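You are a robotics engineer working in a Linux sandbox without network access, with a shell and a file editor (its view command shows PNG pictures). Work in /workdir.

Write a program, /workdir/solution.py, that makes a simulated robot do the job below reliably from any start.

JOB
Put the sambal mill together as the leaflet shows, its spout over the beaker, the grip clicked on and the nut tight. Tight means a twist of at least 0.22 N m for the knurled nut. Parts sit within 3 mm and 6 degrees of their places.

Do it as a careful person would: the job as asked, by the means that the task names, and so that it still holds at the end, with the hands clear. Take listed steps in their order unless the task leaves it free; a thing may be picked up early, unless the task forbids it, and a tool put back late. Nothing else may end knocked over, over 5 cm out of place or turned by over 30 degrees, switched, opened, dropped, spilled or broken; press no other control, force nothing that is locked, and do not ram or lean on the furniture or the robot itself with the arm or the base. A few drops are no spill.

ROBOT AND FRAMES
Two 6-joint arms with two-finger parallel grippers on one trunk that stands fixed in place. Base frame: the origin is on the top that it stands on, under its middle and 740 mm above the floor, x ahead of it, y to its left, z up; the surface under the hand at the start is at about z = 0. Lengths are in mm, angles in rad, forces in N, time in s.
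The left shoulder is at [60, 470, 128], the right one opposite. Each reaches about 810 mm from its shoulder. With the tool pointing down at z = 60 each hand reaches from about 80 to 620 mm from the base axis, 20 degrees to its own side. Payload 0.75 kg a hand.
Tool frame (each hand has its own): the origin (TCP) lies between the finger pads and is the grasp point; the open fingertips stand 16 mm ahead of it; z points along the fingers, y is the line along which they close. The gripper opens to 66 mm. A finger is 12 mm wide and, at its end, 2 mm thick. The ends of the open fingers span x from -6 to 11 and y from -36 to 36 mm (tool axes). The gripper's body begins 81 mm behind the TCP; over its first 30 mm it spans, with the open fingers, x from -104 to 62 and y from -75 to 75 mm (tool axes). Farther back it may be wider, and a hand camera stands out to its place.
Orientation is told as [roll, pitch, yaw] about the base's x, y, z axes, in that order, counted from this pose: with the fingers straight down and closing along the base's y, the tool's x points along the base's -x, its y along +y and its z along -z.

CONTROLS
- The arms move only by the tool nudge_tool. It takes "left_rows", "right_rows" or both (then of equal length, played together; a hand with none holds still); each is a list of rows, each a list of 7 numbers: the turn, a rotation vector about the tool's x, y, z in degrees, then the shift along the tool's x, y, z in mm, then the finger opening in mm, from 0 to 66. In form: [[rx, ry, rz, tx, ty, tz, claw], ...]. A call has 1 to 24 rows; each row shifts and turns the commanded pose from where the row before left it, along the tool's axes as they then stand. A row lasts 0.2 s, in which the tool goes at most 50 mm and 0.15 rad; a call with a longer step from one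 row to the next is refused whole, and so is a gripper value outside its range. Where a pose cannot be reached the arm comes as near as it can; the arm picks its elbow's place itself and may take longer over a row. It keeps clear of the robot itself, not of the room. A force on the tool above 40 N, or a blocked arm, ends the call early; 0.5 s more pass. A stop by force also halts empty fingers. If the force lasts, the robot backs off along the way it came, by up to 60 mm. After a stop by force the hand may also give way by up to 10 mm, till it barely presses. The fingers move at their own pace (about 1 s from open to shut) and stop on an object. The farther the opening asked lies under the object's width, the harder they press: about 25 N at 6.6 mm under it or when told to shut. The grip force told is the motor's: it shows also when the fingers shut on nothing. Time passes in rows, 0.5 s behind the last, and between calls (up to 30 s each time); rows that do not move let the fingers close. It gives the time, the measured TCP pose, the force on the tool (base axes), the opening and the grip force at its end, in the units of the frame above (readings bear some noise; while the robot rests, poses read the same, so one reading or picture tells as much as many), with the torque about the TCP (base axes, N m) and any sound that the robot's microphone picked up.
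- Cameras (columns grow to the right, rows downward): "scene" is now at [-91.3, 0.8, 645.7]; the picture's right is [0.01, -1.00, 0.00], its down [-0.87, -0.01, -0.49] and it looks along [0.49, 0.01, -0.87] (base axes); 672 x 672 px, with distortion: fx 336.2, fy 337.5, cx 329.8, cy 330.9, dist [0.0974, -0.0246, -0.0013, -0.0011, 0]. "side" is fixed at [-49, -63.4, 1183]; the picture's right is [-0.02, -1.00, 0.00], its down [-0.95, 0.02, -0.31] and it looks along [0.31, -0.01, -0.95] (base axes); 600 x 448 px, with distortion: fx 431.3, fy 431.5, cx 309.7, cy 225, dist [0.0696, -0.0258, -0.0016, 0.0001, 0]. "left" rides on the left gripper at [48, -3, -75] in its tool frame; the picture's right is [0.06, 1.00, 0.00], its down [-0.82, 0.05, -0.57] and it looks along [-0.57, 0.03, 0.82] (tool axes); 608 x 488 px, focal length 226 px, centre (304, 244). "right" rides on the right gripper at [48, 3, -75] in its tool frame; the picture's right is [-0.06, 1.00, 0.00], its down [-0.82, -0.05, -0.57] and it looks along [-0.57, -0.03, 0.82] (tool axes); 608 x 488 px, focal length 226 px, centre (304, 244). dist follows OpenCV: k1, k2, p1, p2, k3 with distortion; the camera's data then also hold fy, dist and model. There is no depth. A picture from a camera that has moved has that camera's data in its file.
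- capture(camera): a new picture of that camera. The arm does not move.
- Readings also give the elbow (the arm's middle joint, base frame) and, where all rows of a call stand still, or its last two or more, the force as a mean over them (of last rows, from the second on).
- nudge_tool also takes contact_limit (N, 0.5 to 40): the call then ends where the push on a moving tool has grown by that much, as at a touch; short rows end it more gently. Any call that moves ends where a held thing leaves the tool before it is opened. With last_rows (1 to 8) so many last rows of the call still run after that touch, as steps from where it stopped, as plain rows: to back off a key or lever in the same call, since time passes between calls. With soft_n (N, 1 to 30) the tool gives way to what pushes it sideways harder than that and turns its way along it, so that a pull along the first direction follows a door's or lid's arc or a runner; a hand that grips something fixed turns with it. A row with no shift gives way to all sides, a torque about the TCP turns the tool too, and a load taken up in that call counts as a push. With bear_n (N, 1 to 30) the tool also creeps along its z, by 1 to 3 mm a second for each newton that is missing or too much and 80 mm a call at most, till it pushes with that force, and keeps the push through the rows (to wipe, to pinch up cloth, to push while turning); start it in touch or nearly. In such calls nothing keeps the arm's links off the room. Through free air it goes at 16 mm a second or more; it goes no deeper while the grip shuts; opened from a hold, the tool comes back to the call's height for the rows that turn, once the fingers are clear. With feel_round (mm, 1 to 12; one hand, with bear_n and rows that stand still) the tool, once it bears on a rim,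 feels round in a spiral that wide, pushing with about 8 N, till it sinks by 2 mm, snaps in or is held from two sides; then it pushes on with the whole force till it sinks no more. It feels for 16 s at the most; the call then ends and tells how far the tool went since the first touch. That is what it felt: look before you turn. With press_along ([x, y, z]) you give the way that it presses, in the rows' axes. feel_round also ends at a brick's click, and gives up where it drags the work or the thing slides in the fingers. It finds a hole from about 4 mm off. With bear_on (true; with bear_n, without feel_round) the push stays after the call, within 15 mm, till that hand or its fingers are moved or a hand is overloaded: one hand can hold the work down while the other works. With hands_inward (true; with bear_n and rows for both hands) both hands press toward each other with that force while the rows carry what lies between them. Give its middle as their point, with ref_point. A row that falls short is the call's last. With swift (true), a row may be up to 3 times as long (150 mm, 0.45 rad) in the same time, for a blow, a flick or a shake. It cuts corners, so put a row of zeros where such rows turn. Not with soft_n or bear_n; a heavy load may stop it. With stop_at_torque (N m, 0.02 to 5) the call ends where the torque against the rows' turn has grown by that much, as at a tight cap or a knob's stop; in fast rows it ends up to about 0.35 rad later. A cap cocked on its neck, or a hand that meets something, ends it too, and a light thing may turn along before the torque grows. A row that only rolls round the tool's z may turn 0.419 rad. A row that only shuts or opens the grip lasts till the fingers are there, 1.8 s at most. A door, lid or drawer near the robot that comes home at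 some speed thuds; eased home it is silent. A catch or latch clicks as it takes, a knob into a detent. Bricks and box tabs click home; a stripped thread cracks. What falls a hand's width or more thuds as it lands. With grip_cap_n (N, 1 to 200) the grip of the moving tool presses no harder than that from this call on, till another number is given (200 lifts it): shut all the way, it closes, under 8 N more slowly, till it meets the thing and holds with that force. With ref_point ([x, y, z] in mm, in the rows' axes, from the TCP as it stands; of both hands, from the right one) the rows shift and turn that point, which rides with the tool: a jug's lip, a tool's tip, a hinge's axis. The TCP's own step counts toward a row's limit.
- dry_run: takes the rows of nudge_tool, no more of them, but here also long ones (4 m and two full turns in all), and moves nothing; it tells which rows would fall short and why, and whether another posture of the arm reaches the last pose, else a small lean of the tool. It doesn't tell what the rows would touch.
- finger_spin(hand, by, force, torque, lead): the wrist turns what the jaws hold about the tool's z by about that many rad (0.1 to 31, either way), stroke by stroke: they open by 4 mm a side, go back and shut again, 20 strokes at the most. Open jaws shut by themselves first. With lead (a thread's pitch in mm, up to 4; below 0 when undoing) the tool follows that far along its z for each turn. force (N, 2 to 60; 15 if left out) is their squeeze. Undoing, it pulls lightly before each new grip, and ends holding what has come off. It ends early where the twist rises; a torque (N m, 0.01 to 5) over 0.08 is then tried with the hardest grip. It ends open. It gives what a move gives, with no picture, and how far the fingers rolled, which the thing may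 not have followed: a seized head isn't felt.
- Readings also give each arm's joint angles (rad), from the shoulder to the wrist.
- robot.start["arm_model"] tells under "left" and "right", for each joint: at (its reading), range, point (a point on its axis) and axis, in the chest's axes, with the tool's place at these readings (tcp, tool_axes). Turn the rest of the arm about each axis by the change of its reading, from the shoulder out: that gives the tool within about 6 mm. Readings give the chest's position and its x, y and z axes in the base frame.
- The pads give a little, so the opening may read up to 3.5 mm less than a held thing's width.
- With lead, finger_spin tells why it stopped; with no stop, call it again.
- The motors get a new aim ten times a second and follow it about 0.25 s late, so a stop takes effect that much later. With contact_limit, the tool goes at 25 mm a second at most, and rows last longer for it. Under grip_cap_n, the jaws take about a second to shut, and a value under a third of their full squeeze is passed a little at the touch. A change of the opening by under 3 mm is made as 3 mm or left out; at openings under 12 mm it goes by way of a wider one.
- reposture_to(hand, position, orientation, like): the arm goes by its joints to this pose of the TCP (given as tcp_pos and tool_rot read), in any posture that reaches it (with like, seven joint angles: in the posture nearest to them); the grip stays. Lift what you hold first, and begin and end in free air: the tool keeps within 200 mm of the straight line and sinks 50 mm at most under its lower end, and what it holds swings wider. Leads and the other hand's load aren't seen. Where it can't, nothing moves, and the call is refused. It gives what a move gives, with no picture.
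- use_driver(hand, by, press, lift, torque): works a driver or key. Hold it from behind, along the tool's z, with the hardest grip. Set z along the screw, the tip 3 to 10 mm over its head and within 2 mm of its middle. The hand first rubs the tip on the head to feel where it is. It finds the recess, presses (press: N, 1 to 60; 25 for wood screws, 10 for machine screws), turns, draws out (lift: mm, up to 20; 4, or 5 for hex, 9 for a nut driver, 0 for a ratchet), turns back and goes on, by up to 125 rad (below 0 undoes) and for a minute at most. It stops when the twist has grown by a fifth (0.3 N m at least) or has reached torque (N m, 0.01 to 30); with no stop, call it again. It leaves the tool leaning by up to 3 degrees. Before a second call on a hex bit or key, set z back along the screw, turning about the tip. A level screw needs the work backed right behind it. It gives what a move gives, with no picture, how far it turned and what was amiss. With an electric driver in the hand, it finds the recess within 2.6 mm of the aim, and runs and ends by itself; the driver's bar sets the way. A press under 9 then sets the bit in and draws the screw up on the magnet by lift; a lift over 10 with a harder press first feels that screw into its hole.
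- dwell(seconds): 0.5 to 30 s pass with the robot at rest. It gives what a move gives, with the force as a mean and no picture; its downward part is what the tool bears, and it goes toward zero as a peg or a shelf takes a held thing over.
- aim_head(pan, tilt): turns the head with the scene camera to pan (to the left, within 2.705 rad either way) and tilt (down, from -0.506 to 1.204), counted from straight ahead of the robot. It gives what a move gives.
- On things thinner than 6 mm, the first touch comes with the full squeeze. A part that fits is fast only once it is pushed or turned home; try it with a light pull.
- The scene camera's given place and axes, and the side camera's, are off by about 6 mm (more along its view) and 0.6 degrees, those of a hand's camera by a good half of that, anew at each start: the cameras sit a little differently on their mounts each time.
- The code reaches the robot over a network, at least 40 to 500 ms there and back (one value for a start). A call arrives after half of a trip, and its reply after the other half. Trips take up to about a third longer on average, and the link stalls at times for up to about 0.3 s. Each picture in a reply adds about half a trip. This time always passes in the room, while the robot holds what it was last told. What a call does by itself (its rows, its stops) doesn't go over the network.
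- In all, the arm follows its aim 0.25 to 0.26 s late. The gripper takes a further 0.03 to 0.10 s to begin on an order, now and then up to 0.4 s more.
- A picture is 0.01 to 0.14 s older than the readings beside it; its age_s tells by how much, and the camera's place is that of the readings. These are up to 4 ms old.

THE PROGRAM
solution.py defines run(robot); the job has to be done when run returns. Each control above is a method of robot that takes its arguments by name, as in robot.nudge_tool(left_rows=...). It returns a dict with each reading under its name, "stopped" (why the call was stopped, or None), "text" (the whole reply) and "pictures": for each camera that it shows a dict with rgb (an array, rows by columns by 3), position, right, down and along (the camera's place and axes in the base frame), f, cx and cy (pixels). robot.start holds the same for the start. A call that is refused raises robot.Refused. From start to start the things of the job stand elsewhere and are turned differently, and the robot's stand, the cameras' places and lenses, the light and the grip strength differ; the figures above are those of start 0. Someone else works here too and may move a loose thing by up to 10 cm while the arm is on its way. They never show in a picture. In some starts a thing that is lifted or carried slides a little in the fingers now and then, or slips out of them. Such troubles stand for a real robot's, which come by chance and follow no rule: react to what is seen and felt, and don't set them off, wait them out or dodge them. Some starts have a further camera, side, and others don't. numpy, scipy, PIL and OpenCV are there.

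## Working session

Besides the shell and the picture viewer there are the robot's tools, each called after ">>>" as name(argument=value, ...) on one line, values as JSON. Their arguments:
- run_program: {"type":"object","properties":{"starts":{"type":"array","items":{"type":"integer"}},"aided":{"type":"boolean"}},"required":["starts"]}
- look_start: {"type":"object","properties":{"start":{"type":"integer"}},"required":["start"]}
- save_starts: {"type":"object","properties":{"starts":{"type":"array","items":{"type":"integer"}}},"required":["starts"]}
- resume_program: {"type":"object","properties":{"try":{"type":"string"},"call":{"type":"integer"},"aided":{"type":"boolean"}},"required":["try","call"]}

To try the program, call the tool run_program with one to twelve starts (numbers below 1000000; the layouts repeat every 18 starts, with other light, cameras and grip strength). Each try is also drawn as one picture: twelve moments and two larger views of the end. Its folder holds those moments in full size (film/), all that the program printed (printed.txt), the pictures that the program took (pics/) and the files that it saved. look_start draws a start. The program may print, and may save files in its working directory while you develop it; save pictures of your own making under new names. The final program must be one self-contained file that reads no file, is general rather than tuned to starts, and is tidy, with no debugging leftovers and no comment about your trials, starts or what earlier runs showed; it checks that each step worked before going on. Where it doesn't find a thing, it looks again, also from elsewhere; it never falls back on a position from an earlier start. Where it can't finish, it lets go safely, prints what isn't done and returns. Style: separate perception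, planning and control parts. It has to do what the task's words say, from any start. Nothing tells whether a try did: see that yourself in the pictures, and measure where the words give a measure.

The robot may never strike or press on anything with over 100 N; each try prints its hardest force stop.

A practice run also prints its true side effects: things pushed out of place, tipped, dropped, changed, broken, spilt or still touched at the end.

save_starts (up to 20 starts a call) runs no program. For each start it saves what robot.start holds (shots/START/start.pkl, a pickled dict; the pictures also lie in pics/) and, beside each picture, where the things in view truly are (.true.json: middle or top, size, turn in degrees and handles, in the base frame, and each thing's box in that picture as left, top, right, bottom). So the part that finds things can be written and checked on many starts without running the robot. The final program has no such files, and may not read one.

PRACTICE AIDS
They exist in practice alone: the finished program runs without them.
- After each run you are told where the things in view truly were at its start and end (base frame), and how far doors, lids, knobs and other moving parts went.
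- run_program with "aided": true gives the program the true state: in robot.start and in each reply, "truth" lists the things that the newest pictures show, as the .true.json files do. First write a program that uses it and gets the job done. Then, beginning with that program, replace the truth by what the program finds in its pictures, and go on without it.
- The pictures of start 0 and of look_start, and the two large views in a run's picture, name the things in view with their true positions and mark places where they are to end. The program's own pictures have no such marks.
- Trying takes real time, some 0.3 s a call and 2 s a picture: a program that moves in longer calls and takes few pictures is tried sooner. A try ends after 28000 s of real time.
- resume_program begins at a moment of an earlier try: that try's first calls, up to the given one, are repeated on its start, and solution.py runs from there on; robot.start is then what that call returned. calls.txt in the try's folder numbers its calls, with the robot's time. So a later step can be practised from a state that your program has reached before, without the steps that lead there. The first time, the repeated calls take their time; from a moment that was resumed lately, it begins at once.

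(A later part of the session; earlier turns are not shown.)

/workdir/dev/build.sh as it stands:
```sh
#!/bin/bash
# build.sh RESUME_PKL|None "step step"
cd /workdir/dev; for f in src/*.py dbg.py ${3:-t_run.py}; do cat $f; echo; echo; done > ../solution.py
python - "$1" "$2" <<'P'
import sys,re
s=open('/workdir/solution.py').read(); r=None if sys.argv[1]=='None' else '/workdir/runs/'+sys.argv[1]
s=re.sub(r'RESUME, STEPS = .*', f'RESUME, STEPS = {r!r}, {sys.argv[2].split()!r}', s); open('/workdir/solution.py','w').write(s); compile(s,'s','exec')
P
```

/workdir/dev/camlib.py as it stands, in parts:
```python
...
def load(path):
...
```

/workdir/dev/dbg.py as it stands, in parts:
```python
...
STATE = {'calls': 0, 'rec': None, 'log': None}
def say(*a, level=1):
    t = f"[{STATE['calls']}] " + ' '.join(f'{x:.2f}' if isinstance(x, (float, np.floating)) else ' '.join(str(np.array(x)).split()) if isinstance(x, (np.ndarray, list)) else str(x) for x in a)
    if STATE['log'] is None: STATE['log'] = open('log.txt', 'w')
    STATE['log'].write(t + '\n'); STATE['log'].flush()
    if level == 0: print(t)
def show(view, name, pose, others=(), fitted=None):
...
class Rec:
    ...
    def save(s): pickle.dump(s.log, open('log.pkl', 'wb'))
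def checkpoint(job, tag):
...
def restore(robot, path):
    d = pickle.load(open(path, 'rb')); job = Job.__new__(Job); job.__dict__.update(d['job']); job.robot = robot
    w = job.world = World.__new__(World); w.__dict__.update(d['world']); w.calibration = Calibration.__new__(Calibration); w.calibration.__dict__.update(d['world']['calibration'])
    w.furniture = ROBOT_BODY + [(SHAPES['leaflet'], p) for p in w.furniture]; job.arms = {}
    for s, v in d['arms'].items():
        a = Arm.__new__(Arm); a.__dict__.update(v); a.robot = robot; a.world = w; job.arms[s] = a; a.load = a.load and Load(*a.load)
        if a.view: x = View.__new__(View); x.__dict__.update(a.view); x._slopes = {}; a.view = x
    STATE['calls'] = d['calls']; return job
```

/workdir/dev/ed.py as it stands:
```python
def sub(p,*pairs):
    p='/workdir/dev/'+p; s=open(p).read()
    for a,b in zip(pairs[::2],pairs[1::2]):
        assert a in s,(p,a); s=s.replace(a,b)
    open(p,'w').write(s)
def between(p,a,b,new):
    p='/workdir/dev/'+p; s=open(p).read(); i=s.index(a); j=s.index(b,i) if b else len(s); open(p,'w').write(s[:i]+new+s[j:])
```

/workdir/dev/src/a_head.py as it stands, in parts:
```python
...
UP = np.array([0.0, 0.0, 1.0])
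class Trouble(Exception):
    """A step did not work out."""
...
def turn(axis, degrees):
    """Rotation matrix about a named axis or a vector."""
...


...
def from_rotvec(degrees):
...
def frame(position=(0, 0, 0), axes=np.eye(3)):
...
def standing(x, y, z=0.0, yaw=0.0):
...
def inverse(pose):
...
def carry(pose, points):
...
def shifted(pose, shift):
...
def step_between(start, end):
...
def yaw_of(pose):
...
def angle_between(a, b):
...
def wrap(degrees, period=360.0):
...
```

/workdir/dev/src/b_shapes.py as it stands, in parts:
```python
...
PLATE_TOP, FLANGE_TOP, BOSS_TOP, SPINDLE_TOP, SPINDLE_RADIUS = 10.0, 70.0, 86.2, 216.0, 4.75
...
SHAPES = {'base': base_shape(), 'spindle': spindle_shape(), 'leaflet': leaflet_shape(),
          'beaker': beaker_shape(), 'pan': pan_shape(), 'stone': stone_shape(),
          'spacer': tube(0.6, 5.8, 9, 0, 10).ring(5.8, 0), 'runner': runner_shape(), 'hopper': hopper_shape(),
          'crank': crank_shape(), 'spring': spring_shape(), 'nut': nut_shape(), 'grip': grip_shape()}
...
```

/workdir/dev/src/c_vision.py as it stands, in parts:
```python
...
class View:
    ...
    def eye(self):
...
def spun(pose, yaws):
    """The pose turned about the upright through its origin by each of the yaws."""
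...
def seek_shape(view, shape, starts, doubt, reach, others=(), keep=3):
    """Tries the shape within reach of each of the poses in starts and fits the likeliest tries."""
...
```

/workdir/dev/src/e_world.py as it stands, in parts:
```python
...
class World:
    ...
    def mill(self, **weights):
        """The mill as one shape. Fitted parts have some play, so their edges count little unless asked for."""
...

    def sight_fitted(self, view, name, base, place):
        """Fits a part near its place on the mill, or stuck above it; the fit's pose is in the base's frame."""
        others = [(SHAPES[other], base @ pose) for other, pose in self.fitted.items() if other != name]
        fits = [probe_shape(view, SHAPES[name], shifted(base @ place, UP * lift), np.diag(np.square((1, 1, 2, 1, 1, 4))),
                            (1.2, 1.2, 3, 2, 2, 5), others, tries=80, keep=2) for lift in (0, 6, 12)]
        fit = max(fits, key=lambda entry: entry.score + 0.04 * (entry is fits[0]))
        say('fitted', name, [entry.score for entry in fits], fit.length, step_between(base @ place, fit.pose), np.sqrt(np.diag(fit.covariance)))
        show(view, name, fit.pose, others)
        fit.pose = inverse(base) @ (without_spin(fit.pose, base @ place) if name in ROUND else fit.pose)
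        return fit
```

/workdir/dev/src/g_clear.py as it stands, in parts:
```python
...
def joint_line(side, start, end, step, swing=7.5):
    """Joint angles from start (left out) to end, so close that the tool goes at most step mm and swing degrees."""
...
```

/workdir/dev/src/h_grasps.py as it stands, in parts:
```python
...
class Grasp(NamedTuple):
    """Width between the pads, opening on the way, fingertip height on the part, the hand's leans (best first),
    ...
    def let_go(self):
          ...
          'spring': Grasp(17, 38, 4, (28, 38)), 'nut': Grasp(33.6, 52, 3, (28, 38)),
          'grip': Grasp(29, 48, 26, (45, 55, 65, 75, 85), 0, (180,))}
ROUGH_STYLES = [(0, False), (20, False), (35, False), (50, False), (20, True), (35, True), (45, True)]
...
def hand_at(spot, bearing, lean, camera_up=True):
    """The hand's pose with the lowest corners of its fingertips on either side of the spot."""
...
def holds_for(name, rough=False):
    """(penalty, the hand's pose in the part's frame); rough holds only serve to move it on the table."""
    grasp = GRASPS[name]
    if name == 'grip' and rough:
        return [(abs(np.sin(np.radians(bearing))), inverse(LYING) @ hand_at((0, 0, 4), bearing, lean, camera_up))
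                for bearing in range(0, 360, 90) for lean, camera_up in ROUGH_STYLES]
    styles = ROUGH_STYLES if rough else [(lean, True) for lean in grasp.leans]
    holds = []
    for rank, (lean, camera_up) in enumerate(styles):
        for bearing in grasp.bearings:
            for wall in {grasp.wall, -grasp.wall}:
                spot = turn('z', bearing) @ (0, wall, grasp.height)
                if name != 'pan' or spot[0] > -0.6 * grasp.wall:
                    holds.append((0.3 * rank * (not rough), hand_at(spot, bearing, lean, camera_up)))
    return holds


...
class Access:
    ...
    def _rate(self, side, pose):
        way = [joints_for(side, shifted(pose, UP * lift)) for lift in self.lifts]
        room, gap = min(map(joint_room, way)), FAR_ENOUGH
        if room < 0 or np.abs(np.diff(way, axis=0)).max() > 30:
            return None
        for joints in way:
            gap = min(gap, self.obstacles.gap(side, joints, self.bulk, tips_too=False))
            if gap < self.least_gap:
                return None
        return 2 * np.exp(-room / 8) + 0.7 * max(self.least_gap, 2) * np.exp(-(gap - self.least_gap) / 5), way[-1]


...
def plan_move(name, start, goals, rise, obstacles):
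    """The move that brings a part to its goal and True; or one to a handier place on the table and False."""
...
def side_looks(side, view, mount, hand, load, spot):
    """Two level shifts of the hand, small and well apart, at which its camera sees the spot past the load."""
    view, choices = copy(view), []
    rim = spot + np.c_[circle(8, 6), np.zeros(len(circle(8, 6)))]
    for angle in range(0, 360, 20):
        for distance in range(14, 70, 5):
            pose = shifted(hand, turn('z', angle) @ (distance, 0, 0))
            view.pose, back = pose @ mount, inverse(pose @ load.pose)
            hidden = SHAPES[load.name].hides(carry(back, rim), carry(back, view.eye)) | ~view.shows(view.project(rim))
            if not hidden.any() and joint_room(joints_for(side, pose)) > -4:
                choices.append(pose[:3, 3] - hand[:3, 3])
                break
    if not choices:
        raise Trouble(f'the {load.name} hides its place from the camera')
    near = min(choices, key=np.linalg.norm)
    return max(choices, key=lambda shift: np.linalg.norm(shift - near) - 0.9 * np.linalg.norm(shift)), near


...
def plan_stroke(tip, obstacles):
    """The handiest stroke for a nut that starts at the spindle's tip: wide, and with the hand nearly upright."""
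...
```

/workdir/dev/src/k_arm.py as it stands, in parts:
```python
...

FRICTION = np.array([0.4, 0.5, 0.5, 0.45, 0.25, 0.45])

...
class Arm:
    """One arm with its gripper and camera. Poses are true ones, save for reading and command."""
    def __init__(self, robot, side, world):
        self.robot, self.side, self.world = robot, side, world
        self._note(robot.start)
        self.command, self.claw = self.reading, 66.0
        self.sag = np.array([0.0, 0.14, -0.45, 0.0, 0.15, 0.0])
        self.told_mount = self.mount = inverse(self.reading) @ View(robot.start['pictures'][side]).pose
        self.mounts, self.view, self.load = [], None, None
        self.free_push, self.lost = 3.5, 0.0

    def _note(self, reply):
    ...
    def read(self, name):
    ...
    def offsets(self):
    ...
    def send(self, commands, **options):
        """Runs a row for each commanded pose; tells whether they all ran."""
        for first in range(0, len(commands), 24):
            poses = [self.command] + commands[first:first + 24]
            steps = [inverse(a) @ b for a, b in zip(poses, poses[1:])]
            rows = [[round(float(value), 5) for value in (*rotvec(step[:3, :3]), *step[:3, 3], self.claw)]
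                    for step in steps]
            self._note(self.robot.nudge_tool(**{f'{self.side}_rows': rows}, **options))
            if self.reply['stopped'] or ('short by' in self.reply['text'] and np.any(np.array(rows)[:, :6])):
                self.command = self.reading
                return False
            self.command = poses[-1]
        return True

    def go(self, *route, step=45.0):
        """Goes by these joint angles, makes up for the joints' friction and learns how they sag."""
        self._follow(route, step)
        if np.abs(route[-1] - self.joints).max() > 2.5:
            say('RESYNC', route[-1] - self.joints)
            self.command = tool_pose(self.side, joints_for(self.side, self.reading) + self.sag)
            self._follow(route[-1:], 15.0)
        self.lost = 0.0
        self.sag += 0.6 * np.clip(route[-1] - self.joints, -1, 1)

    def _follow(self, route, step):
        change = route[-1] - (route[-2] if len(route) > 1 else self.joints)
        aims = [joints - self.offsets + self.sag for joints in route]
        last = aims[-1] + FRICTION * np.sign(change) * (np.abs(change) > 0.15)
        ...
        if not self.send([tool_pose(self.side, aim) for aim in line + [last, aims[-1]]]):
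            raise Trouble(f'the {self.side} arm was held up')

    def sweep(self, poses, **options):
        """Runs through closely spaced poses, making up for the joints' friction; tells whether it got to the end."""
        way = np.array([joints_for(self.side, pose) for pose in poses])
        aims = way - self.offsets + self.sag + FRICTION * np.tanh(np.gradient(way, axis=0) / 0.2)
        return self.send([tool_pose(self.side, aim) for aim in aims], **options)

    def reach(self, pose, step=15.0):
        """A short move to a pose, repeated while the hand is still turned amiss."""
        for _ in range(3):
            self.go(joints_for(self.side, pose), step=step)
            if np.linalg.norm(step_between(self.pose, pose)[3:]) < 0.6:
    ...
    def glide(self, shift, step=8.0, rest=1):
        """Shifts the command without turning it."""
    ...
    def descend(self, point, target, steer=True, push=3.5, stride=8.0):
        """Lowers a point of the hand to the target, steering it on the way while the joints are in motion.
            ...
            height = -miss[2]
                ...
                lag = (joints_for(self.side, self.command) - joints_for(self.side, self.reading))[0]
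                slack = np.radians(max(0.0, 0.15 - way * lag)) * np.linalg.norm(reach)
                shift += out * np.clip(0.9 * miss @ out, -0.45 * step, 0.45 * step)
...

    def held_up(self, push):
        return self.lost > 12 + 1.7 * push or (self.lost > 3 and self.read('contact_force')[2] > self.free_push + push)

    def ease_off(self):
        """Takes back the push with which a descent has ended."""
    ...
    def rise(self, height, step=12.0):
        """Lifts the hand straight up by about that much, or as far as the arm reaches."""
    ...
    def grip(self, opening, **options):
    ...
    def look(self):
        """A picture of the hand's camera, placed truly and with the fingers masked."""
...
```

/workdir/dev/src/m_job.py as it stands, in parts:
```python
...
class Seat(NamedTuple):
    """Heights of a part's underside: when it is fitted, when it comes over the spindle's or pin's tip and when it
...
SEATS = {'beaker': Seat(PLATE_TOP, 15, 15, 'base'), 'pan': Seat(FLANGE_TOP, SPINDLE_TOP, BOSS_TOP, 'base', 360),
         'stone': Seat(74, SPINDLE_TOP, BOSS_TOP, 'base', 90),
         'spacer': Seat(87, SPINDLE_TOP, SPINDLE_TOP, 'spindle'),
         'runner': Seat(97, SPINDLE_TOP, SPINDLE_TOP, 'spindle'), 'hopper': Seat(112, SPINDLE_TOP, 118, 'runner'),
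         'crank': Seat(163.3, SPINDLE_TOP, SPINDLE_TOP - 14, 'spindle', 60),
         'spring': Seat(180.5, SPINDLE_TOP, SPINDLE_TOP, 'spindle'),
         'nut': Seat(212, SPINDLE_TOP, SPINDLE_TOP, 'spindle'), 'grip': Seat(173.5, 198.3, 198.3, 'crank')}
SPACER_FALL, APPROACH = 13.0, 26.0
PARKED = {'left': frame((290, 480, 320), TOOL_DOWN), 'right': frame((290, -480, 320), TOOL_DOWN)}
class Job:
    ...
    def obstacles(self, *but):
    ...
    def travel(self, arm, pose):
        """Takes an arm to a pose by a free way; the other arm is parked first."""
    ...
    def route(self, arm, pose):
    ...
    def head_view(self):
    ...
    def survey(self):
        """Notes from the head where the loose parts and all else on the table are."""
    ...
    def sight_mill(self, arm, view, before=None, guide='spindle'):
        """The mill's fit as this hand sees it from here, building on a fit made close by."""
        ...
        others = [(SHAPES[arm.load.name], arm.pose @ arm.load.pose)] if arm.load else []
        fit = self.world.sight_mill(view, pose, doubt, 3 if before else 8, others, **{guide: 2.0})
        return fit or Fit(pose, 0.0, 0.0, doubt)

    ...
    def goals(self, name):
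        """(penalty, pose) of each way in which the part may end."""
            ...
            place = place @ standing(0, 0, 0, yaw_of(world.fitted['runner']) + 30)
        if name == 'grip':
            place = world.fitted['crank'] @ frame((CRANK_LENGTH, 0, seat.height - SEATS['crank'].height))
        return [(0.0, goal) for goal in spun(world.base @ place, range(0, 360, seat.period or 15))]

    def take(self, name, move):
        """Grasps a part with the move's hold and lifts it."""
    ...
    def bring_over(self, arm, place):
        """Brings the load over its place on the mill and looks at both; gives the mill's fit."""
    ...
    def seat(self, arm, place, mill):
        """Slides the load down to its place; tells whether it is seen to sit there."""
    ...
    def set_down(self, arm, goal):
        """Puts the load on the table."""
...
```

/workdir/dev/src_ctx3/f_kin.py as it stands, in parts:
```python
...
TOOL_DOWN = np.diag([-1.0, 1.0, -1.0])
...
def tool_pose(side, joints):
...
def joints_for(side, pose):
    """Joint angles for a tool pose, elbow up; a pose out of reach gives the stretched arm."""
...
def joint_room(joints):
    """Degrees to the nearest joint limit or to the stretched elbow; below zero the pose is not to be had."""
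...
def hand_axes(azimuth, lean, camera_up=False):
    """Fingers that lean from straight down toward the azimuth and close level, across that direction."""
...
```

```bash
cd /workdir/dev; python - <<'E'
from ed import *
between('src/k_arm.py',"        self._follow(route, step)\n","        change = route",'''        if self.unsure:
            self.anchor()
''')
sub('src/k_arm.py',"""            raise Trouble(f'the {self.side} arm was held up')
""","""            raise Trouble(f'the {self.side} arm was held up')
        self.lost = 0.0
        self.sag += 0.6 * np.clip(route[-1] - self.joints, -1, 1)

    def anchor(self):
        \"\"\"Commands the present pose outright: after a row has fallen short, the command is not known.\"\"\"
        pose = tool_pose(self.side, joints_for(self.side, self.reading) + self.sag)
        angles = Rotation.from_matrix(pose[:3, :3] @ TOOL_DOWN).as_euler('xyz')
        self._note(self.robot.reposture_to(hand=self.side, position=pose[:3, 3].tolist(), orientation=angles.tolist(),
                                           like=self.read('joint angles')))
        self.command, self.unsure = pose, False
""",
"self.free_push, self.lost = 3.5, 0.0","self.free_push, self.lost, self.unsure = 3.5, 0.0, False",
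"                self.command = self.reading\n                return False","                self.command, self.unsure = self.reading, not self.reply['stopped']\n                return False",
"max(0.0, 0.15 - way * lag)","np.clip(0.15 - way * lag, 0.0, 0.5)")
sub('src/h_grasps.py',"""            if not hidden.any() and joint_room(joints_for(side, pose)) > -4:
                choices.append(pose[:3, 3] - hand[:3, 3])
                break
    if not choices:
        raise Trouble(f'the {load.name} hides its place from the camera')
""","""            if not hidden.any():
                choices.append((joint_room(joints_for(side, pose)), pose[:3, 3] - hand[:3, 3]))
                break
    enough = min(12.0, max([room for room, _ in choices], default=0.0) - 8)
    choices = [shift for room, shift in choices if room > max(enough, 0.0)]
    if not choices:
        raise Trouble(f'the {load.name} hides its place from the camera')
""","return 2 * np.exp(-room / 8)","return 2.5 * np.exp(-room / 12)")
sub('dbg.py',"isinstance(x, (np.ndarray, list)) else","isinstance(x, np.ndarray) or (isinstance(x, list) and x and not isinstance(x[0], tuple)) else",
"a = Arm.__new__(Arm); a.__dict__","a = Arm.__new__(Arm); a.unsure = False; a.__dict__")
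E
cat > t_nut.py <<'E'
RESUME, STEPS = None, []
def tr(name='nut'):
    t=[x for x in STATE['truth'] or [] if name in x['name']]
    return [(x['centre'],x['yaw'],x['tilt']) for x in t]
def tq(arm,c):
    F,T=np.array(arm.read('contact_force')),np.array(arm.read('torque'))
    return np.r_[T[2],T@arm.reading[:3,2],F]
def run(robot):
    robot = Rec(robot)
    try:
        job = restore(robot, RESUME); world=job.world; arm=job.arms['right']
        tip=carry(job.mill,UP*SPINDLE_TOP); origin=arm.load.pose[:3,3]
        arm.descend(origin, tip+UP*0.5)
        say('left',arm.descend(origin, tip-UP*16,False,3.5,4.0),level=0)
        arm.glide(UP*arm.lost*0.5); arm.lost=0
        nut=carry(arm.pose,origin); hand=arm.pose
        poses=[frame(nut,turn('z',-a))@shifted(hand,-nut-UP*a/360*2) for a in np.arange(0,121,5.)]
        poses=[p for p in poses if joint_room(joints_for(arm.side,p))>5]
        say('first',len(poses),level=0)
        arm.sweep(poses); arm.look(); say(tr(),tq(arm,nut),carry(arm.pose,origin)-tip,level=0)
        job.let_go(arm,40); arm.look(); say(tr(),level=0)
        world.fitted['nut']=frame((0,0,207))
        st=plan_stroke(tip,job.obstacles('nut')); say(st.side,st.lean,st.bearings[[0,-1]],level=0)
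        arm=job.arms[st.side]; arm.claw=48.0
        nut=carry(world.base,UP*207)
        job.travel(arm,shifted(st.poses(nut)[len(st.bearings)//2],UP*40))
        arm.anchor(); say('anchor',joints_for(arm.side,arm.command)-joints_for(arm.side,arm.reading),arm.reply['text'][-150:],level=0)
        v=arm.look(); mill=job.sight_mill(arm,v); job.mill=mill.pose
        nut=carry(mill.pose,UP*207)
        arm.reach(shifted(st.poses(nut)[0],UP*30)); checkpoint(job,'strokes')
        for k in range(8):
            poses=st.poses(nut)
            arm.reach(poses[0]); e=step_between(arm.pose,poses[0]); arm.grip(0.0); w=arm.width
            T=[]
            for i in range(0,len(poses)-1,6):
                arm.sweep(poses[i:i+7]); T.append(tq(arm,nut)[:2])
            e2=step_between(arm.pose,poses[-1])
            arm.grip(48.0); arm.look(); t=tr()
            say(k,t,w,np.array(T).ravel(),e[:3],e2[[0,1,2,5]],level=0)
            if t: nut[2]=t[0][0][2]-7.5
            arm.sweep(st.poses(nut)[::-1])
        checkpoint(job,'eight')
    except Exception:
        say(traceback.format_exc(), level=0)
    robot.save()
E
./build.sh 023_start0/ck_over.pkl "" t_nut.py
```

```text
(no output)
```

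>>> resume_program(try="023_start0", call=675, aided=true)

```text
start 0: the program ran to its end; ended at 1045 s after 11 calls; force stops 0; side effects: mill nut is still touched; picture: runs/024_start0/film.png
truly, at the start (base frame, mm): steel beaker middle [452.0, 362.0, 23.0], turned 81.0 degrees; spouted catch pan middle [360.0, 222.0, 14.0], turned 98.0 degrees; grooved bed stone middle [136.0, 192.0, 11.0], turned 44.0 degrees; brass spacer middle [237.0, 312.0, 5.0], turned 137.0 degrees; runner stone middle [242.0, -116.0, 40.0], turned -6.0 degrees; mill hopper middle [394.0, -116.0, 23.0], turned 91.0 degrees; crank arm middle [367.0, -318.0, 18.0], turned -66.0 degrees; pressure spring middle [522.0, 126.0, 9.0], turned -74.0 degrees; knurled nut middle [182.0, -227.0, 8.0], turned -113.0 degrees; wooden crank grip middle [456.0, 21.0, 14.0], turned 23.0 degrees; leaflet middle [625.0, -262.0, 133.0], turned -91.0 degrees
truly, at the end (base frame, mm): steel beaker middle [250.0, 31.0, 33.0], turned 51.0 degrees; spouted catch pan middle [328.0, 30.0, 84.0], turned -90.0 degrees; grooved bed stone middle [341.0, 30.0, 85.0], turned 90.0 degrees; runner stone middle [341.0, 30.0, 137.0], turned 12.0 degrees; mill hopper middle [340.0, 30.0, 135.0], turned 122.0 degrees; crank arm middle [328.0, -8.0, 180.0], turned -108.0 degrees; pressure spring middle [341.0, 30.0, 191.0], turned -97.0 degrees; knurled nut middle [341.0, 30.0, 216.0], turned -175.0 degrees; wooden crank grip middle [456.0, 21.0, 14.0], turned 23.0 degrees; leaflet middle [625.0, -262.0, 133.0], turned -91.0 degrees; tomato middle [591.0, 450.0, 24.0], turned -90.0 degrees; tomato middle [586.0, 335.0, 25.0], turned -10.0 degrees
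[684] left 7.48
[685] first 14
[685] Traceback (most recent call last):
  File "solution.py", line 1885, in run
    arm.sweep(poses); arm.look(); say(tr(),tq(arm,nut),carry(arm.pose,origin)-tip,level=0)
    ~~~~~~~~~^^^^^^^
  File "solution.py", line 1445, in sweep
    return self.send([tool_pose(self.side, aim) for aim in aims], **options)
           ~~~~~~~~~^^^^^^^^^^^^^^^^^^^^^^^^^^^^^^^^^^^^^^^^^^^^^^^^^^^^^^^^
  File "solution.py", line 1412, in send
    self._note(self.robot.nudge_tool(**{f'{self.side}_rows': rows}, **options))
               ~~~~~~~~~~~~~~~~~~~~~^^^^^^^^^^^^^^^^^^^^^^^^^^^^^^^^^^^^^^^^^^
  File "solution.py", line 1842, in g
    r = f(**kw); s.log.append((n, kw, s._strip(r))); STATE['calls'] += 1
           ~~~~~~~~~~~~^^
Refused: row 5 steps farther than a row can; nothing moved
```

```bash
cd /workdir/dev; python - <<'E'
from ed import *
between('t_nut.py',"        arm.glide(UP*arm.lost*0.5)","        job.let_go","        arm.ease_off()\n")
E
./build.sh 023_start0/ck_over.pkl "" t_nut.py
```

```text
(no output)
```

>>> resume_program(try="023_start0", call=675, aided=true)

```text
start 0: the program ran to its end; ended at 1193 s after 86 calls; force stops 0; side effects: none; picture: runs/025_start0/film.png
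truly, at the start (base frame, mm): steel beaker middle [452.0, 362.0, 23.0], turned 81.0 degrees; spouted catch pan middle [360.0, 222.0, 14.0], turned 98.0 degrees; grooved bed stone middle [136.0, 192.0, 11.0], turned 44.0 degrees; brass spacer middle [237.0, 312.0, 5.0], turned 137.0 degrees; runner stone middle [242.0, -116.0, 40.0], turned -6.0 degrees; mill hopper middle [394.0, -116.0, 23.0], turned 91.0 degrees; crank arm middle [367.0, -318.0, 18.0], turned -66.0 degrees; pressure spring middle [522.0, 126.0, 9.0], turned -74.0 degrees; knurled nut middle [182.0, -227.0, 8.0], turned -113.0 degrees; wooden crank grip middle [456.0, 21.0, 14.0], turned 23.0 degrees; leaflet middle [625.0, -262.0, 133.0], turned -91.0 degrees
truly, at the end (base frame, mm): steel beaker middle [250.0, 31.0, 33.0], turned 51.0 degrees; spouted catch pan middle [328.0, 30.0, 84.0], turned -90.0 degrees; grooved bed stone middle [341.0, 30.0, 85.0], turned 90.0 degrees; runner stone middle [341.0, 30.0, 137.0], turned 12.0 degrees; mill hopper middle [340.0, 30.0, 135.0], turned 122.0 degrees; crank arm middle [328.0, -8.0, 180.0], turned -108.0 degrees; pressure spring middle [341.0, 30.0, 191.0], turned -97.0 degrees; knurled nut middle [341.0, 30.0, 212.0], turned -134.0 degrees; wooden crank grip middle [456.0, 21.0, 14.0], turned 23.0 degrees; leaflet middle [625.0, -262.0, 133.0], turned -91.0 degrees; tomato middle [586.0, 335.0, 25.0], turned -10.0 degrees
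[686] left 7.49
[690] [([341.0, 30.0, 215.0], -175.0, 0)]
[690] left 16 [367.5 240. ]
[693] anchor [ 0.23 -0.47 -0.56 -0.11 0.03 0.28] -1.1, -467.0, 428.0]
chest position: [-0.2, -0.1, 128.1]
chest axes: [[1.0, 0.0, 0.0], [0.0, 1.0, 0.0], [0.0, 0.0, 1.0]]
head pan, tilt: [0.01, 1.059]
[697] CHECKPOINT strokes 697
[704] 0 [([341.0, 30.0, 215.0], 53.0, 0)] 33.00 [ 0.09 -0.06 0.11 -0.09 0.1 -0.08] [-1.17 0.05 5.46] [-0.2 -0.72 -2.25 0.01]
[712] 1 [([341.0, 30.0, 215.0], -78.0, 0)] 33.30 [ 0.13 -0.04 0.15 -0.15 0.16 -0.08] [ 0.14 0.22 -1.61] [ 0.59 -1.02 -0.38 0.22]
[720] 2 [([341.0, 30.0, 214.0], 153.0, 0)] 33.00 [ 0.14 -0.01 0.13 -0.1 0.17 -0.06] [ 0.45 -0.58 -1.22] [-0.01 -1.32 -0.59 0.19]
[728] 3 [([341.0, 30.0, 214.0], 24.0, 0)] 33.00 [ 0.14 -0.07 0.16 -0.04 0.18 -0.07] [ 0.43 0.73 -0.42] [ 0.39 -1.11 0.12 0.45]
[736] 4 [([341.0, 30.0, 213.0], -103.0, 0)] 33.30 [ 0.15 -0.07 0.12 -0.04 0.18 -0.11] [ 1.03 -1.47 0.56] [-0.02 -1.82 0.7 0.27]
[744] 5 [([341.0, 30.0, 213.0], 127.0, 0)] 33.00 [ 0.11 -0.02 0.17 -0.16 0.17 -0.08] [-1.17 -0.66 -0.43] [1.28 0.38 0.02 0.59]
[752] 6 [([341.0, 30.0, 212.0], -7.0, 0)] 33.00 [ 0.15 -0.05 0.15 -0.05 0.13 -0.05] [-0.06 0.93 0.17] [0.99 0.09 0.82 0.45]
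[760] 7 [([341.0, 30.0, 212.0], -134.0, 0)] 33.30 [ 0.14 -0.06 0.17 -0.11 0.16 -0.08] [-0.78 0.95 1.67] [ 0.58 -0.7 2.8 0.16]
[761] CHECKPOINT eight 761
```

```bash
cd /workdir/dev; python - <<'E'
from ed import *
between('t_nut.py',"def run",None,'''def run(robot):
    robot = Rec(robot)
    try:
        job = restore(robot, RESUME); world=job.world; arm=job.arms['left']
        st=plan_stroke(carry(job.mill,UP*SPINDLE_TOP),job.obstacles('nut')); nut=carry(job.mill,UP*204.5)
        for k in range(8,34):
            poses=st.poses(nut)
            arm.reach(poses[0]); checkpoint(job,f's{k}'); STATE['quiet']=1; arm.grip(0.0); w=arm.width
            T=[]
            for i in range(0,len(poses)-1,6):
                arm.sweep(poses[i:i+7]); T.append(tq(arm,nut)[:2])
            e2=step_between(arm.pose,poses[-1])
            arm.grip(48.0); arm.look(); t=tr()
            say(k,t[0][0][2],t[0][1],np.array(T).T.ravel(),e2[[2,5]],level=0)
            if t: nut[2]=t[0][0][2]-7.5
            arm.sweep(st.poses(nut)[::-1])
    except Exception:
        say(traceback.format_exc(), level=0)
    robot.save()
''')
E
./build.sh 025_start0/ck_eight.pkl "" t_nut.py
```

```text
(no output)
```

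>>> resume_program(try="025_start0", call=761, aided=true)

```text
start 0: the program ran to its end; ended at 1439 s after 128 calls; force stops 0; side effects: none; picture: runs/026_start0/film.png
truly, at the start (base frame, mm): steel beaker middle [452.0, 362.0, 23.0], turned 81.0 degrees; spouted catch pan middle [360.0, 222.0, 14.0], turned 98.0 degrees; grooved bed stone middle [136.0, 192.0, 11.0], turned 44.0 degrees; brass spacer middle [237.0, 312.0, 5.0], turned 137.0 degrees; runner stone middle [242.0, -116.0, 40.0], turned -6.0 degrees; mill hopper middle [394.0, -116.0, 23.0], turned 91.0 degrees; crank arm middle [367.0, -318.0, 18.0], turned -66.0 degrees; pressure spring middle [522.0, 126.0, 9.0], turned -74.0 degrees; knurled nut middle [182.0, -227.0, 8.0], turned -113.0 degrees; wooden crank grip middle [456.0, 21.0, 14.0], turned 23.0 degrees; leaflet middle [625.0, -262.0, 133.0], turned -91.0 degrees
truly, at the end (base frame, mm): steel beaker middle [250.0, 31.0, 33.0], turned 51.0 degrees; spouted catch pan middle [328.0, 30.0, 84.0], turned -90.0 degrees; grooved bed stone middle [341.0, 30.0, 85.0], turned 90.0 degrees; runner stone middle [341.0, 30.0, 137.0], turned 10.0 degrees; mill hopper middle [340.0, 29.0, 135.0], turned 121.0 degrees; crank arm middle [327.0, -7.0, 181.0], turned -110.0 degrees; pressure spring middle [342.0, 31.0, 190.0], turned -101.0 degrees; knurled nut middle [341.0, 30.0, 206.0], turned 9.0 degrees; wooden crank grip middle [456.0, 21.0, 14.0], turned 23.0 degrees; leaflet middle [625.0, -262.0, 133.0], turned -91.0 degrees
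[762] CHECKPOINT s8 762
[769] 8 211.00 75.00 [ 0.12 0.14 0.15 0.2 -0.03 -0.05 -0.03 -0.08] [3.75 0.78]
[778] 9 210.00 -74.00 [ 0.15 0.15 0.18 0.15 -0.02 -0.02 -0.15 -0.16] [ 0.36 -0.08]
[787] 10 210.00 135.00 [ 0.12 0.13 0.12 0.18 0.01 -0.01 -0.04 -0.14] [1.44 0.54]
[796] 11 209.00 -16.00 [ 0.16 0.13 0.17 0.16 -0.02 0.02 -0.03 -0.07] [-1.14 0.33]
[805] 12 209.00 -166.00 [ 0.14 0.16 0.16 0.17 -0.01 -0.04 -0.07 -0.24] [-0.94 0.33]
[814] 13 208.00 42.00 [ 0.17 0.14 0.18 0.18 -0.06 0. -0.06 -0.08] [1.54 0.54]
[823] 14 207.00 -112.00 [ 0.16 0.15 0.12 0.16 -0.02 -0.04 -0.01 -0.05] [4.31 1.1 ]
[832] 15 207.00 98.00 [ 0.14 0.17 0.19 0.12 0.02 -0.05 -0.05 -0.02] [-1.75 0.91]
[841] 16 206.00 17.00 [ 0.18 0.37 0.34 0.36 -0.02 -0.31 -0.27 -0.28] [0.74 0.36]
[850] 17 206.00 15.00 [ 0.34 0.32 0.34 0.28 -0.22 -0.25 -0.28 -0.23] [-0.16 0.76]
[859] 18 206.00 12.00 [ 0.42 0.29 -0.13 0.11 -0.34 -0.2 0.09 -0.07] [-13.86 0.8 ]
[870] 19 206.00 10.00 [ 0.34 0.37 -0.15 0.12 -0.24 -0.25 0.09 -0.08] [-8.89 2.15]
[879] 20 206.00 9.00 [ 0.42 0.4 0.48 0.48 -0.34 -0.26 -0.35 -0.43] [-0.65 -0.19]
[888] 21 206.00 9.00 [ 0.43 0.21 -0.03 0.02 -0.32 -0.12 0.03 -0.07] [ -6.69 -12.96]
[888] Traceback (most recent call last):
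  File "solution.py", line 1888, in run
    arm.sweep(st.poses(nut)[::-1])
    ~~~~~~~~~^^^^^^^^^^^^^^^^^^^^^
  File "solution.py", line 1445, in sweep
    return self.send([tool_pose(self.side, aim) for aim in aims], **options)
           ~~~~~~~~~^^^^^^^^^^^^^^^^^^^^^^^^^^^^^^^^^^^^^^^^^^^^^^^^^^^^^^^^
  File "solution.py", line 1412, in send
    self._note(self.robot.nudge_tool(**{f'{self.side}_rows': rows}, **options))
               ~~~~~~~~~~~~~~~~~~~~~^^^^^^^^^^^^^^^^^^^^^^^^^^^^^^^^^^^^^^^^^^
  File "solution.py", line 1842, in g
    r = f(**kw); s.log.append((n, kw, s._strip(r))); STATE['calls'] += 1
           ~~~~~~~~~~~~^^
Refused: row 1 steps farther than a row can; nothing moved
```

```bash
cd /workdir/dev
python - <<'E'
from ed import *
between('t_nut.py',"def run",None,'''def run(robot):
    robot = Rec(robot)
    try:
        job = restore(robot, RESUME); world=job.world; arm=job.arms['left']; STATE['quiet']=1
        st=plan_stroke(carry(job.mill,UP*SPINDLE_TOP),job.obstacles('nut')); nut=carry(job.mill,UP*199)
        poses=st.poses(nut); arm.grip(0.0); arm.sweep(poses[:6])
        for i in range(5,15):
            arm.sweep(poses[i:i+2]); q=tq(arm,nut); arm.look(); t=tr()
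            say(i+1,t[0][1],q[:2],yaw_of(arm.pose@inverse(poses[0])),arm.read('grip_force'),level=0)
        def back(n=0):
            arm.grip(48.0); arm.look(); say('   yaw',tr()[0][1],tr('crank arm')[0][1],level=0); arm.reach(poses[n]); arm.reach(poses[n])
        back()
        for lim in (0.1,0.16,0.22,0.3):
            arm.grip(0.0); ok=arm.sweep(poses[:8],stop_at_torque=lim); say(lim,ok,arm.reply['stopped'],tq(arm,nut)[:2],yaw_of(arm.pose@inverse(poses[0])),level=0); back()
        arm.reach(hand_at(nut+UP*3,303,6,False)); arm.reach(hand_at(nut+UP*3,303,6,False)); say(joint_room(arm.joints),level=0)
        r=robot.finger_spin(hand='left',by=0.5,force=60,torque=0.5,lead=1.5); say([l for l in r['text'].split('\\n') if not l.startswith(('left_','right_','chest','head'))],level=0) if 0 else say(' | '.join(l for l in r['text'].split('\\n') if not l.startswith(('left_','right_','chest','head'))),level=0)
        arm.look(); say(tr(),level=0)
    except Exception:
        say(traceback.format_exc(), level=0)
    robot.save()
''')
E
grep CHECKPOINT ../runs/026_start0/log.txt | grep -E "s1[5-7]"; ./build.sh 026_start0/ck_s16.pkl "" t_nut.py
```

```text
[825] CHECKPOINT s15 825
[834] CHECKPOINT s16 834
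[843] CHECKPOINT s17 843
```

>>> resume_program(try="026_start0", call=834, aided=true)

```text
start 0: the program ran to its end; ended at 1421 s after 58 calls; force stops 0; side effects: none; picture: runs/027_start0/film.png
truly, at the start (base frame, mm): steel beaker middle [452.0, 362.0, 23.0], turned 81.0 degrees; spouted catch pan middle [360.0, 222.0, 14.0], turned 98.0 degrees; grooved bed stone middle [136.0, 192.0, 11.0], turned 44.0 degrees; brass spacer middle [237.0, 312.0, 5.0], turned 137.0 degrees; runner stone middle [242.0, -116.0, 40.0], turned -6.0 degrees; mill hopper middle [394.0, -116.0, 23.0], turned 91.0 degrees; crank arm middle [367.0, -318.0, 18.0], turned -66.0 degrees; pressure spring middle [522.0, 126.0, 9.0], turned -74.0 degrees; knurled nut middle [182.0, -227.0, 8.0], turned -113.0 degrees; wooden crank grip middle [456.0, 21.0, 14.0], turned 23.0 degrees; leaflet middle [625.0, -262.0, 133.0], turned -91.0 degrees
truly, at the end (base frame, mm): steel beaker middle [250.0, 31.0, 33.0], turned 51.0 degrees; spouted catch pan middle [328.0, 30.0, 84.0], turned -90.0 degrees; grooved bed stone middle [341.0, 30.0, 85.0], turned 90.0 degrees; runner stone middle [341.0, 30.0, 137.0], turned 10.0 degrees; mill hopper middle [340.0, 29.0, 135.0], turned 121.0 degrees; crank arm middle [327.0, -7.0, 181.0], turned -110.0 degrees; pressure spring middle [342.0, 30.0, 190.0], turned -101.0 degrees; knurled nut middle [341.0, 30.0, 206.0], turned 15.0 degrees; wooden crank grip middle [456.0, 21.0, 14.0], turned 23.0 degrees; leaflet middle [625.0, -262.0, 133.0], turned -91.0 degrees; tomato middle [586.0, 335.0, 25.0], turned -10.0 degrees
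[838] 6 53.00 [ 0.2 -0.05] -44.99 24.70
[840] 7 45.00 [ 0.2 -0.05] -52.67 25.00
[842] 8 38.00 [ 0.2 -0.08] -60.39 25.10
[844] 9 32.00 [ 0.28 -0.19] -67.75 24.60
[846] 10 25.00 [ 0.34 -0.25] -75.07 25.10
[848] 11 20.00 [ 0.36 -0.27] -82.78 25.40
[850] 12 20.00 [ 0.38 -0.26] -90.42 25.00
[852] 13 18.00 [ 0.42 -0.34] -97.66 25.30
[854] 14 18.00 [ 0.29 -0.21] -105.46 24.80
[856] 15 18.00 [ 0.37 -0.28] -113.09 25.20
[858]    yaw 18.00 -110.00
[863] 0.10 False stopped in row 4 (left hand): the torque grew by the amount asked; the commanded pose is now the measured one [-0.34 0.26] -10.23
[865]    yaw 18.00 -110.00
[871] 0.16 True None [ 0.57 -0.47] -51.08
[873]    yaw 16.00 -110.00
[878] 0.22 False stopped in row 3 (left hand): the torque grew by the amount asked; the commanded pose is now the measured one [-0.45 0.36] -6.04
[880]    yaw 16.00 -110.00
[884] 0.30 True None [ 0.37 -0.25] -52.15
[886]    yaw 16.00 -110.00
[890] 13.93
[891] time_s: 1420.6 | fingers rolled: 0.506 | strokes: 1
[892] [([341.0, 30.0, 206.0], 15.0, 0)]
```

```bash
cd /workdir/dev; python - <<'E'
from ed import *
between('t_nut.py',"def run",None,'''def run(robot):
    robot = Rec(robot)
    try:
        job = restore(robot, RESUME); world=job.world; arm=job.arms['left']; STATE['quiet']=1
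        st=plan_stroke(carry(job.mill,UP*SPINDLE_TOP),job.obstacles('nut')); nut=carry(job.mill,UP*198.5)
        for dz,claw in ((0,48.),(0,0.),(-5,0.),(-10,0.),(-10,0.),(-14,0.),(0,0.),(4,0.)):
            poses=st.poses(nut+UP*dz)
            arm.reach(poses[2]); arm.reach(poses[2]); arm.grip(claw); T=[]; w=arm.width
            for i in range(2,12):
                arm.sweep(poses[i:i+2]); T.append(tq(arm,nut)[:2])
            e=step_between(arm.pose,poses[12])
            arm.grip(48.0); arm.look(); T=np.array(T)[1:]
            say(dz,claw,w,tr()[0][1],T.mean(0),-T[:,1],e[2],level=0)
    except Exception:
        say(traceback.format_exc(), level=0)
    robot.save()
''')
E
./build.sh 026_start0/ck_s17.pkl "" t_nut.py
```

```text
(no output)
```

>>> resume_program(try="026_start0", call=843, aided=true)

```text
start 0: the program ran to its end; ended at 1514 s after 121 calls; force stops 0; side effects: none; picture: runs/028_start0/film.png
truly, at the start (base frame, mm): steel beaker middle [452.0, 362.0, 23.0], turned 81.0 degrees; spouted catch pan middle [360.0, 222.0, 14.0], turned 98.0 degrees; grooved bed stone middle [136.0, 192.0, 11.0], turned 44.0 degrees; brass spacer middle [237.0, 312.0, 5.0], turned 137.0 degrees; runner stone middle [242.0, -116.0, 40.0], turned -6.0 degrees; mill hopper middle [394.0, -116.0, 23.0], turned 91.0 degrees; crank arm middle [367.0, -318.0, 18.0], turned -66.0 degrees; pressure spring middle [522.0, 126.0, 9.0], turned -74.0 degrees; knurled nut middle [182.0, -227.0, 8.0], turned -113.0 degrees; wooden crank grip middle [456.0, 21.0, 14.0], turned 23.0 degrees; leaflet middle [625.0, -262.0, 133.0], turned -91.0 degrees
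truly, at the end (base frame, mm): steel beaker middle [250.0, 31.0, 33.0], turned 51.0 degrees; spouted catch pan middle [328.0, 30.0, 84.0], turned -90.0 degrees; grooved bed stone middle [341.0, 30.0, 85.0], turned 90.0 degrees; runner stone middle [341.0, 30.0, 137.0], turned 10.0 degrees; mill hopper middle [340.0, 29.0, 135.0], turned 121.0 degrees; crank arm middle [327.0, -7.0, 181.0], turned -110.0 degrees; pressure spring middle [342.0, 31.0, 190.0], turned -101.0 degrees; knurled nut middle [341.0, 30.0, 206.0], turned 7.0 degrees; wooden crank grip middle [456.0, 21.0, 14.0], turned 23.0 degrees; leaflet middle [625.0, -262.0, 133.0], turned -91.0 degrees; tomato middle [586.0, 335.0, 25.0], turned -10.0 degrees
[859] 0 48.00 48.00 17.00 [ 0.09 -0.06] [0.02 0.1 0.04 0.02 0.07 0.09 0.03 0.09 0.07] -3.70
[874] 0 0.00 33.30 12.00 [ 0.42 -0.33] [0.15 0.37 0.38 0.4 0.46 0.34 0.48 0.16 0.27] -1.96
[889] -5 0.00 33.30 11.00 [ 0.38 -0.3 ] [0.3 0.24 0.36 0.31 0.31 0.39 0.16 0.32 0.28] -0.88
[904] -10 0.00 32.60 10.00 [ 0.35 -0.28] [0.31 0.31 0.31 0.27 0.24 0.24 0.31 0.26 0.28] 5.96
[919] -10 0.00 31.00 9.00 [ 0.35 -0.29] [0.36 0.34 0.34 0.29 0.18 0.26 0.27 0.25 0.27] 5.96
[934] -14 0.00 30.70 9.00 [ 0.33 -0.27] [0.22 0.31 0.36 0.25 0.25 0.3 0.26 0.19 0.28] 4.26
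[949] 0 0.00 33.00 8.00 [ 0.41 -0.31] [0.22 0.26 0.29 0.4 0.37 0.46 0.41 0.21 0.21] 0.42
[964] 4 0.00 33.00 7.00 [ 0.38 -0.3 ] [0.24 0.16 0.29 0.36 0.37 0.37 0.25 0.36 0.3 ] -1.28
```

```bash
cd /workdir/dev
cat > k4.py <<'E'
from tools import *
L=pickle.load(open('/workdir/runs/021_start0/log.pkl','rb'))
for side in ('left','right'):
    def rd(r): return frame(r[side+'_tcp_pos'],Rotation.from_euler('xyz',r[side+'_tool_rot']).as_matrix()@TOOL_DOWN)
    c=rd(L[0][2]); D=[]
    for i in range(1,355):
        n,kw,r=L[i]
        if n!='nudge_tool' or side+'_rows' not in kw: continue
        for row in kw[side+'_rows']: c=c@frame(row[3:6],from_rotvec(row[:3]))
        q=joints_for(side,rd(r)); P=tool_pose(side,q)
        J=np.array([step_between(P,tool_pose(side,q+1e-3*e))/1e-3 for e in np.eye(6)]).T  # per degree
        J=np.r_[J[:3]/1000,np.radians(J[3:])]/np.radians(1)
        tau=-J.T@np.r_[r[side+'_contact_force'],r[side+'_torque']]
        D.append(np.r_[joints_for(side,c)-q,tau])
    D=np.array(D)
    for j in range(6):
        A=np.c_[D[:,j],np.ones(len(D))]; k=np.linalg.lstsq(A,D[:,6+j],rcond=None)[0]; print(side,j,len(D),k,(A@k-D[:,6+j]).std().round(2),D[:,j].std().round(2))
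E
python k4.py; python - <<'E'
from tools import *
import glob
fs=[]
for s in (0,3,5,7,9,12):
    for f in glob.glob(f'/workdir/shots/{s}/pics/*.true.json'):
        for t in json.load(open(f)) if isinstance(json.load(open(f)),list) else json.load(open(f)).get('things',[]):
            if 'grip' in t['name'] and 'scene' in f: print(s,{k:v for k,v in t.items() if k!='name'})
E
```

```text
left 0 298 [ 0.41 -0.14] 0.69 0.35
left 1 298 [1.66 0.64] 0.98 0.64
left 2 298 [ 2.15 -0.09] 1.32 0.5
left 3 298 [0.17 0.08] 0.45 0.44
left 4 298 [0.42 0.53] 1.14 0.37
left 5 298 [ 0.11 -0.01] 0.07 0.5
right 0 9 [-0.28  0.22] 0.51 0.63
right 1 9 [-0.05  0.01] 0.36 0.33
right 2 9 [2.32 0.38] 1.42 0.34
right 3 9 [ 0.06 -0.03] 0.21 0.62
right 4 9 [0.94 0.08] 1.1 0.23
right 5 9 [0.05 0.01] 0.09 0.52
0 {'centre': [456.0, 21.0, 14.0], 'size': [30.0, 30.0, 48.0], 'yaw': 23.0, 'tilt': 84, 'foot_top_z': [-3.0, 32.0], 'box': [320, 254, 334, 274]}
3 {'centre': [163.0, 39.0, 14.0], 'size': [30.0, 30.0, 48.0], 'yaw': 76.0, 'tilt': 84, 'foot_top_z': [-3.0, 32.0], 'box': [307, 382, 328, 396]}
5 {'centre': [171.0, -277.0, 14.0], 'size': [30.0, 30.0, 48.0], 'yaw': 44.0, 'tilt': 84, 'foot_top_z': [-3.0, 32.0], 'box': [457, 324, 485, 347]}
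7 {'centre': [245.0, -114.0, 14.0], 'size': [30.0, 30.0, 48.0], 'yaw': -96.0, 'tilt': 84, 'foot_top_z': [-9.0, 38.0], 'box': [317, 293, 334, 316]}
9 {'centre': [121.0, -331.0, 14.0], 'size': [30.0, 30.0, 48.0], 'yaw': 19.0, 'tilt': 84, 'foot_top_z': [-3.0, 32.0], 'box': [500, 377, 528, 406]}
12 {'centre': [312.0, -394.0, 14.0], 'size': [30.0, 30.0, 48.0], 'yaw': -159.0, 'tilt': 84, 'foot_top_z': [-3.0, 32.0], 'box': [461, 273, 479, 293]}
```

```bash
cd /workdir/dev
python - <<'E'
from ed import *
sub('src/h_grasps.py',"""          'grip': Grasp(29, 48, 26, (45, 55, 65, 75, 85), 0, (180,))}""","""          'grip': Grasp(29.6, 48, 35, (50, 60, 70, 80), 0, (180,))}""",
"""    styles = ROUGH_STYLES if rough""","""    if name == 'grip':
        return [(0.3 * rank, frame(UP * grasp.height, hand_axes(180, lean, True)) @ frame((-2.75, 0, -10)))
                for rank, lean in enumerate(grasp.leans)]
    styles = ROUGH_STYLES if rough""")
sub('src/e_world.py',"    def sight_fitted(self",'''    def sight_turn(self, view, name, base, span, others=()):
        """Notes how a fitted part is turned about the spindle, within that span of how it was."""
        others = [(SHAPES[other], base @ pose) for other, pose in self.fitted.items() if other != name] + list(others)
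        place = self.fitted[name]
        fit = seek_shape(view, SHAPES[name], spun(base @ place, np.arange(-span, span + 1, 3)),
                         (0.7, 0.7, 1.5, 0.7, 0.7, 3), 0, others, keep=4)
        yaw = yaw_of(inverse(base) @ fit.pose)
        say('turn', name, fit.score, fit.length, wrap(yaw - yaw_of(place)))
        show(view, name, fit.pose, others)
        if fit.score > 0.4 and fit.length > 60:
            self.fitted[name] = standing(*place[:3, 3], yaw)

    def sight_fitted(self''')
sub('src/k_arm.py',"FRICTION = np.array([0.4, 0.5, 0.5, 0.45, 0.25, 0.45])","""FRICTION = np.array([0.4, 0.5, 0.5, 0.45, 0.25, 0.45])  # degrees by which each joint trails its command
STIFFNESS = np.array([43.0, 265.0, 227.0, 10.0, 37.0, 10.4])  # N m per rad""",
"    def held_up(self",'''    def press(self, point, force):
        """Adds that many newtons to the downward push of a point of the hand, bending each joint by its share."""
        joints = self.joints
        heights = [carry(tool_pose(self.side, joints + step), point)[2] for step in np.eye(6) * 0.01]
        levers = np.degrees((np.array(heights) - carry(self.pose, point)[2]) / 0.01) / 1000
        start, bend = joints_for(self.side, self.command), -np.degrees(force * levers / STIFFNESS)
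        return self.send([tool_pose(self.side, aim) for aim in joint_line(self.side, start, start + bend, 5.0, 2.0)])

    def held_up(self''')
sub('src/m_job.py',"8, others, **{guide: 2.0})","8, others, **WEIGHTS[guide])",
"SPACER_FALL, APPROACH =","WEIGHTS = {'base': {'base': 2.0}, 'spindle': {}, 'runner': {'runner': 2.0},\n           'crank': {'crank': 2.0, 'base': 0.3, 'spindle': 0.3}}\nSPACER_FALL, APPROACH =",
"'nut': Seat(212,","'nut': Seat(207.5,")
between('t_nut.py',"def run",None,'''def run(robot):
    robot = Rec(robot)
    try:
        job = restore(robot, RESUME); world=job.world; arm=job.arms['left']
        world.fitted['nut']=frame((0,0,198.5)); arm.rise(50)
        name='grip'; seat=SEATS[name]
        v=job.head_view(); world.sight_turn(v,'crank',world.base,180); job.survey()
        move, final = plan_move(name, world.loose[name], job.goals(name), seat.entry + APPROACH + 6 - seat.height, job.obstacles(name))
        say('plan',move.side,final,move.cost,joints_for(move.side, world.loose[name] @ move.hold),joints_for(move.side, move.goal @ move.hold),angle_between(move.hold[:3,2],-UP),level=0)
        job.take(name, move); arm=job.arms[move.side]; checkpoint(job,'taken')
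        if not final: job.set_down(arm,move.goal); checkpoint(job,'relay'); raise Trouble('relay')
        place = inverse(world.base) @ move.goal
        mill = job.bring_over(arm, place); job.mill=mill.pose; job.place=place
        checkpoint(job,'over')
        tip=carry(mill.pose,np.r_[place[:2,3],seat.entry]); origin=arm.load.pose[:3,3]
        arm.descend(origin, tip+UP*0.5)
        say('left',arm.descend(origin, tip-UP*30,False,3.5,4.0),level=0)
        arm.look(); say(tr('grip'),tr('crank arm'),level=0); checkpoint(job,'tip')
    except Exception:
        say(traceback.format_exc(), level=0)
    robot.save()
''')
E
./build.sh 026_start0/ck_s17.pkl "" t_nut.py
```

```text
(no output)
```

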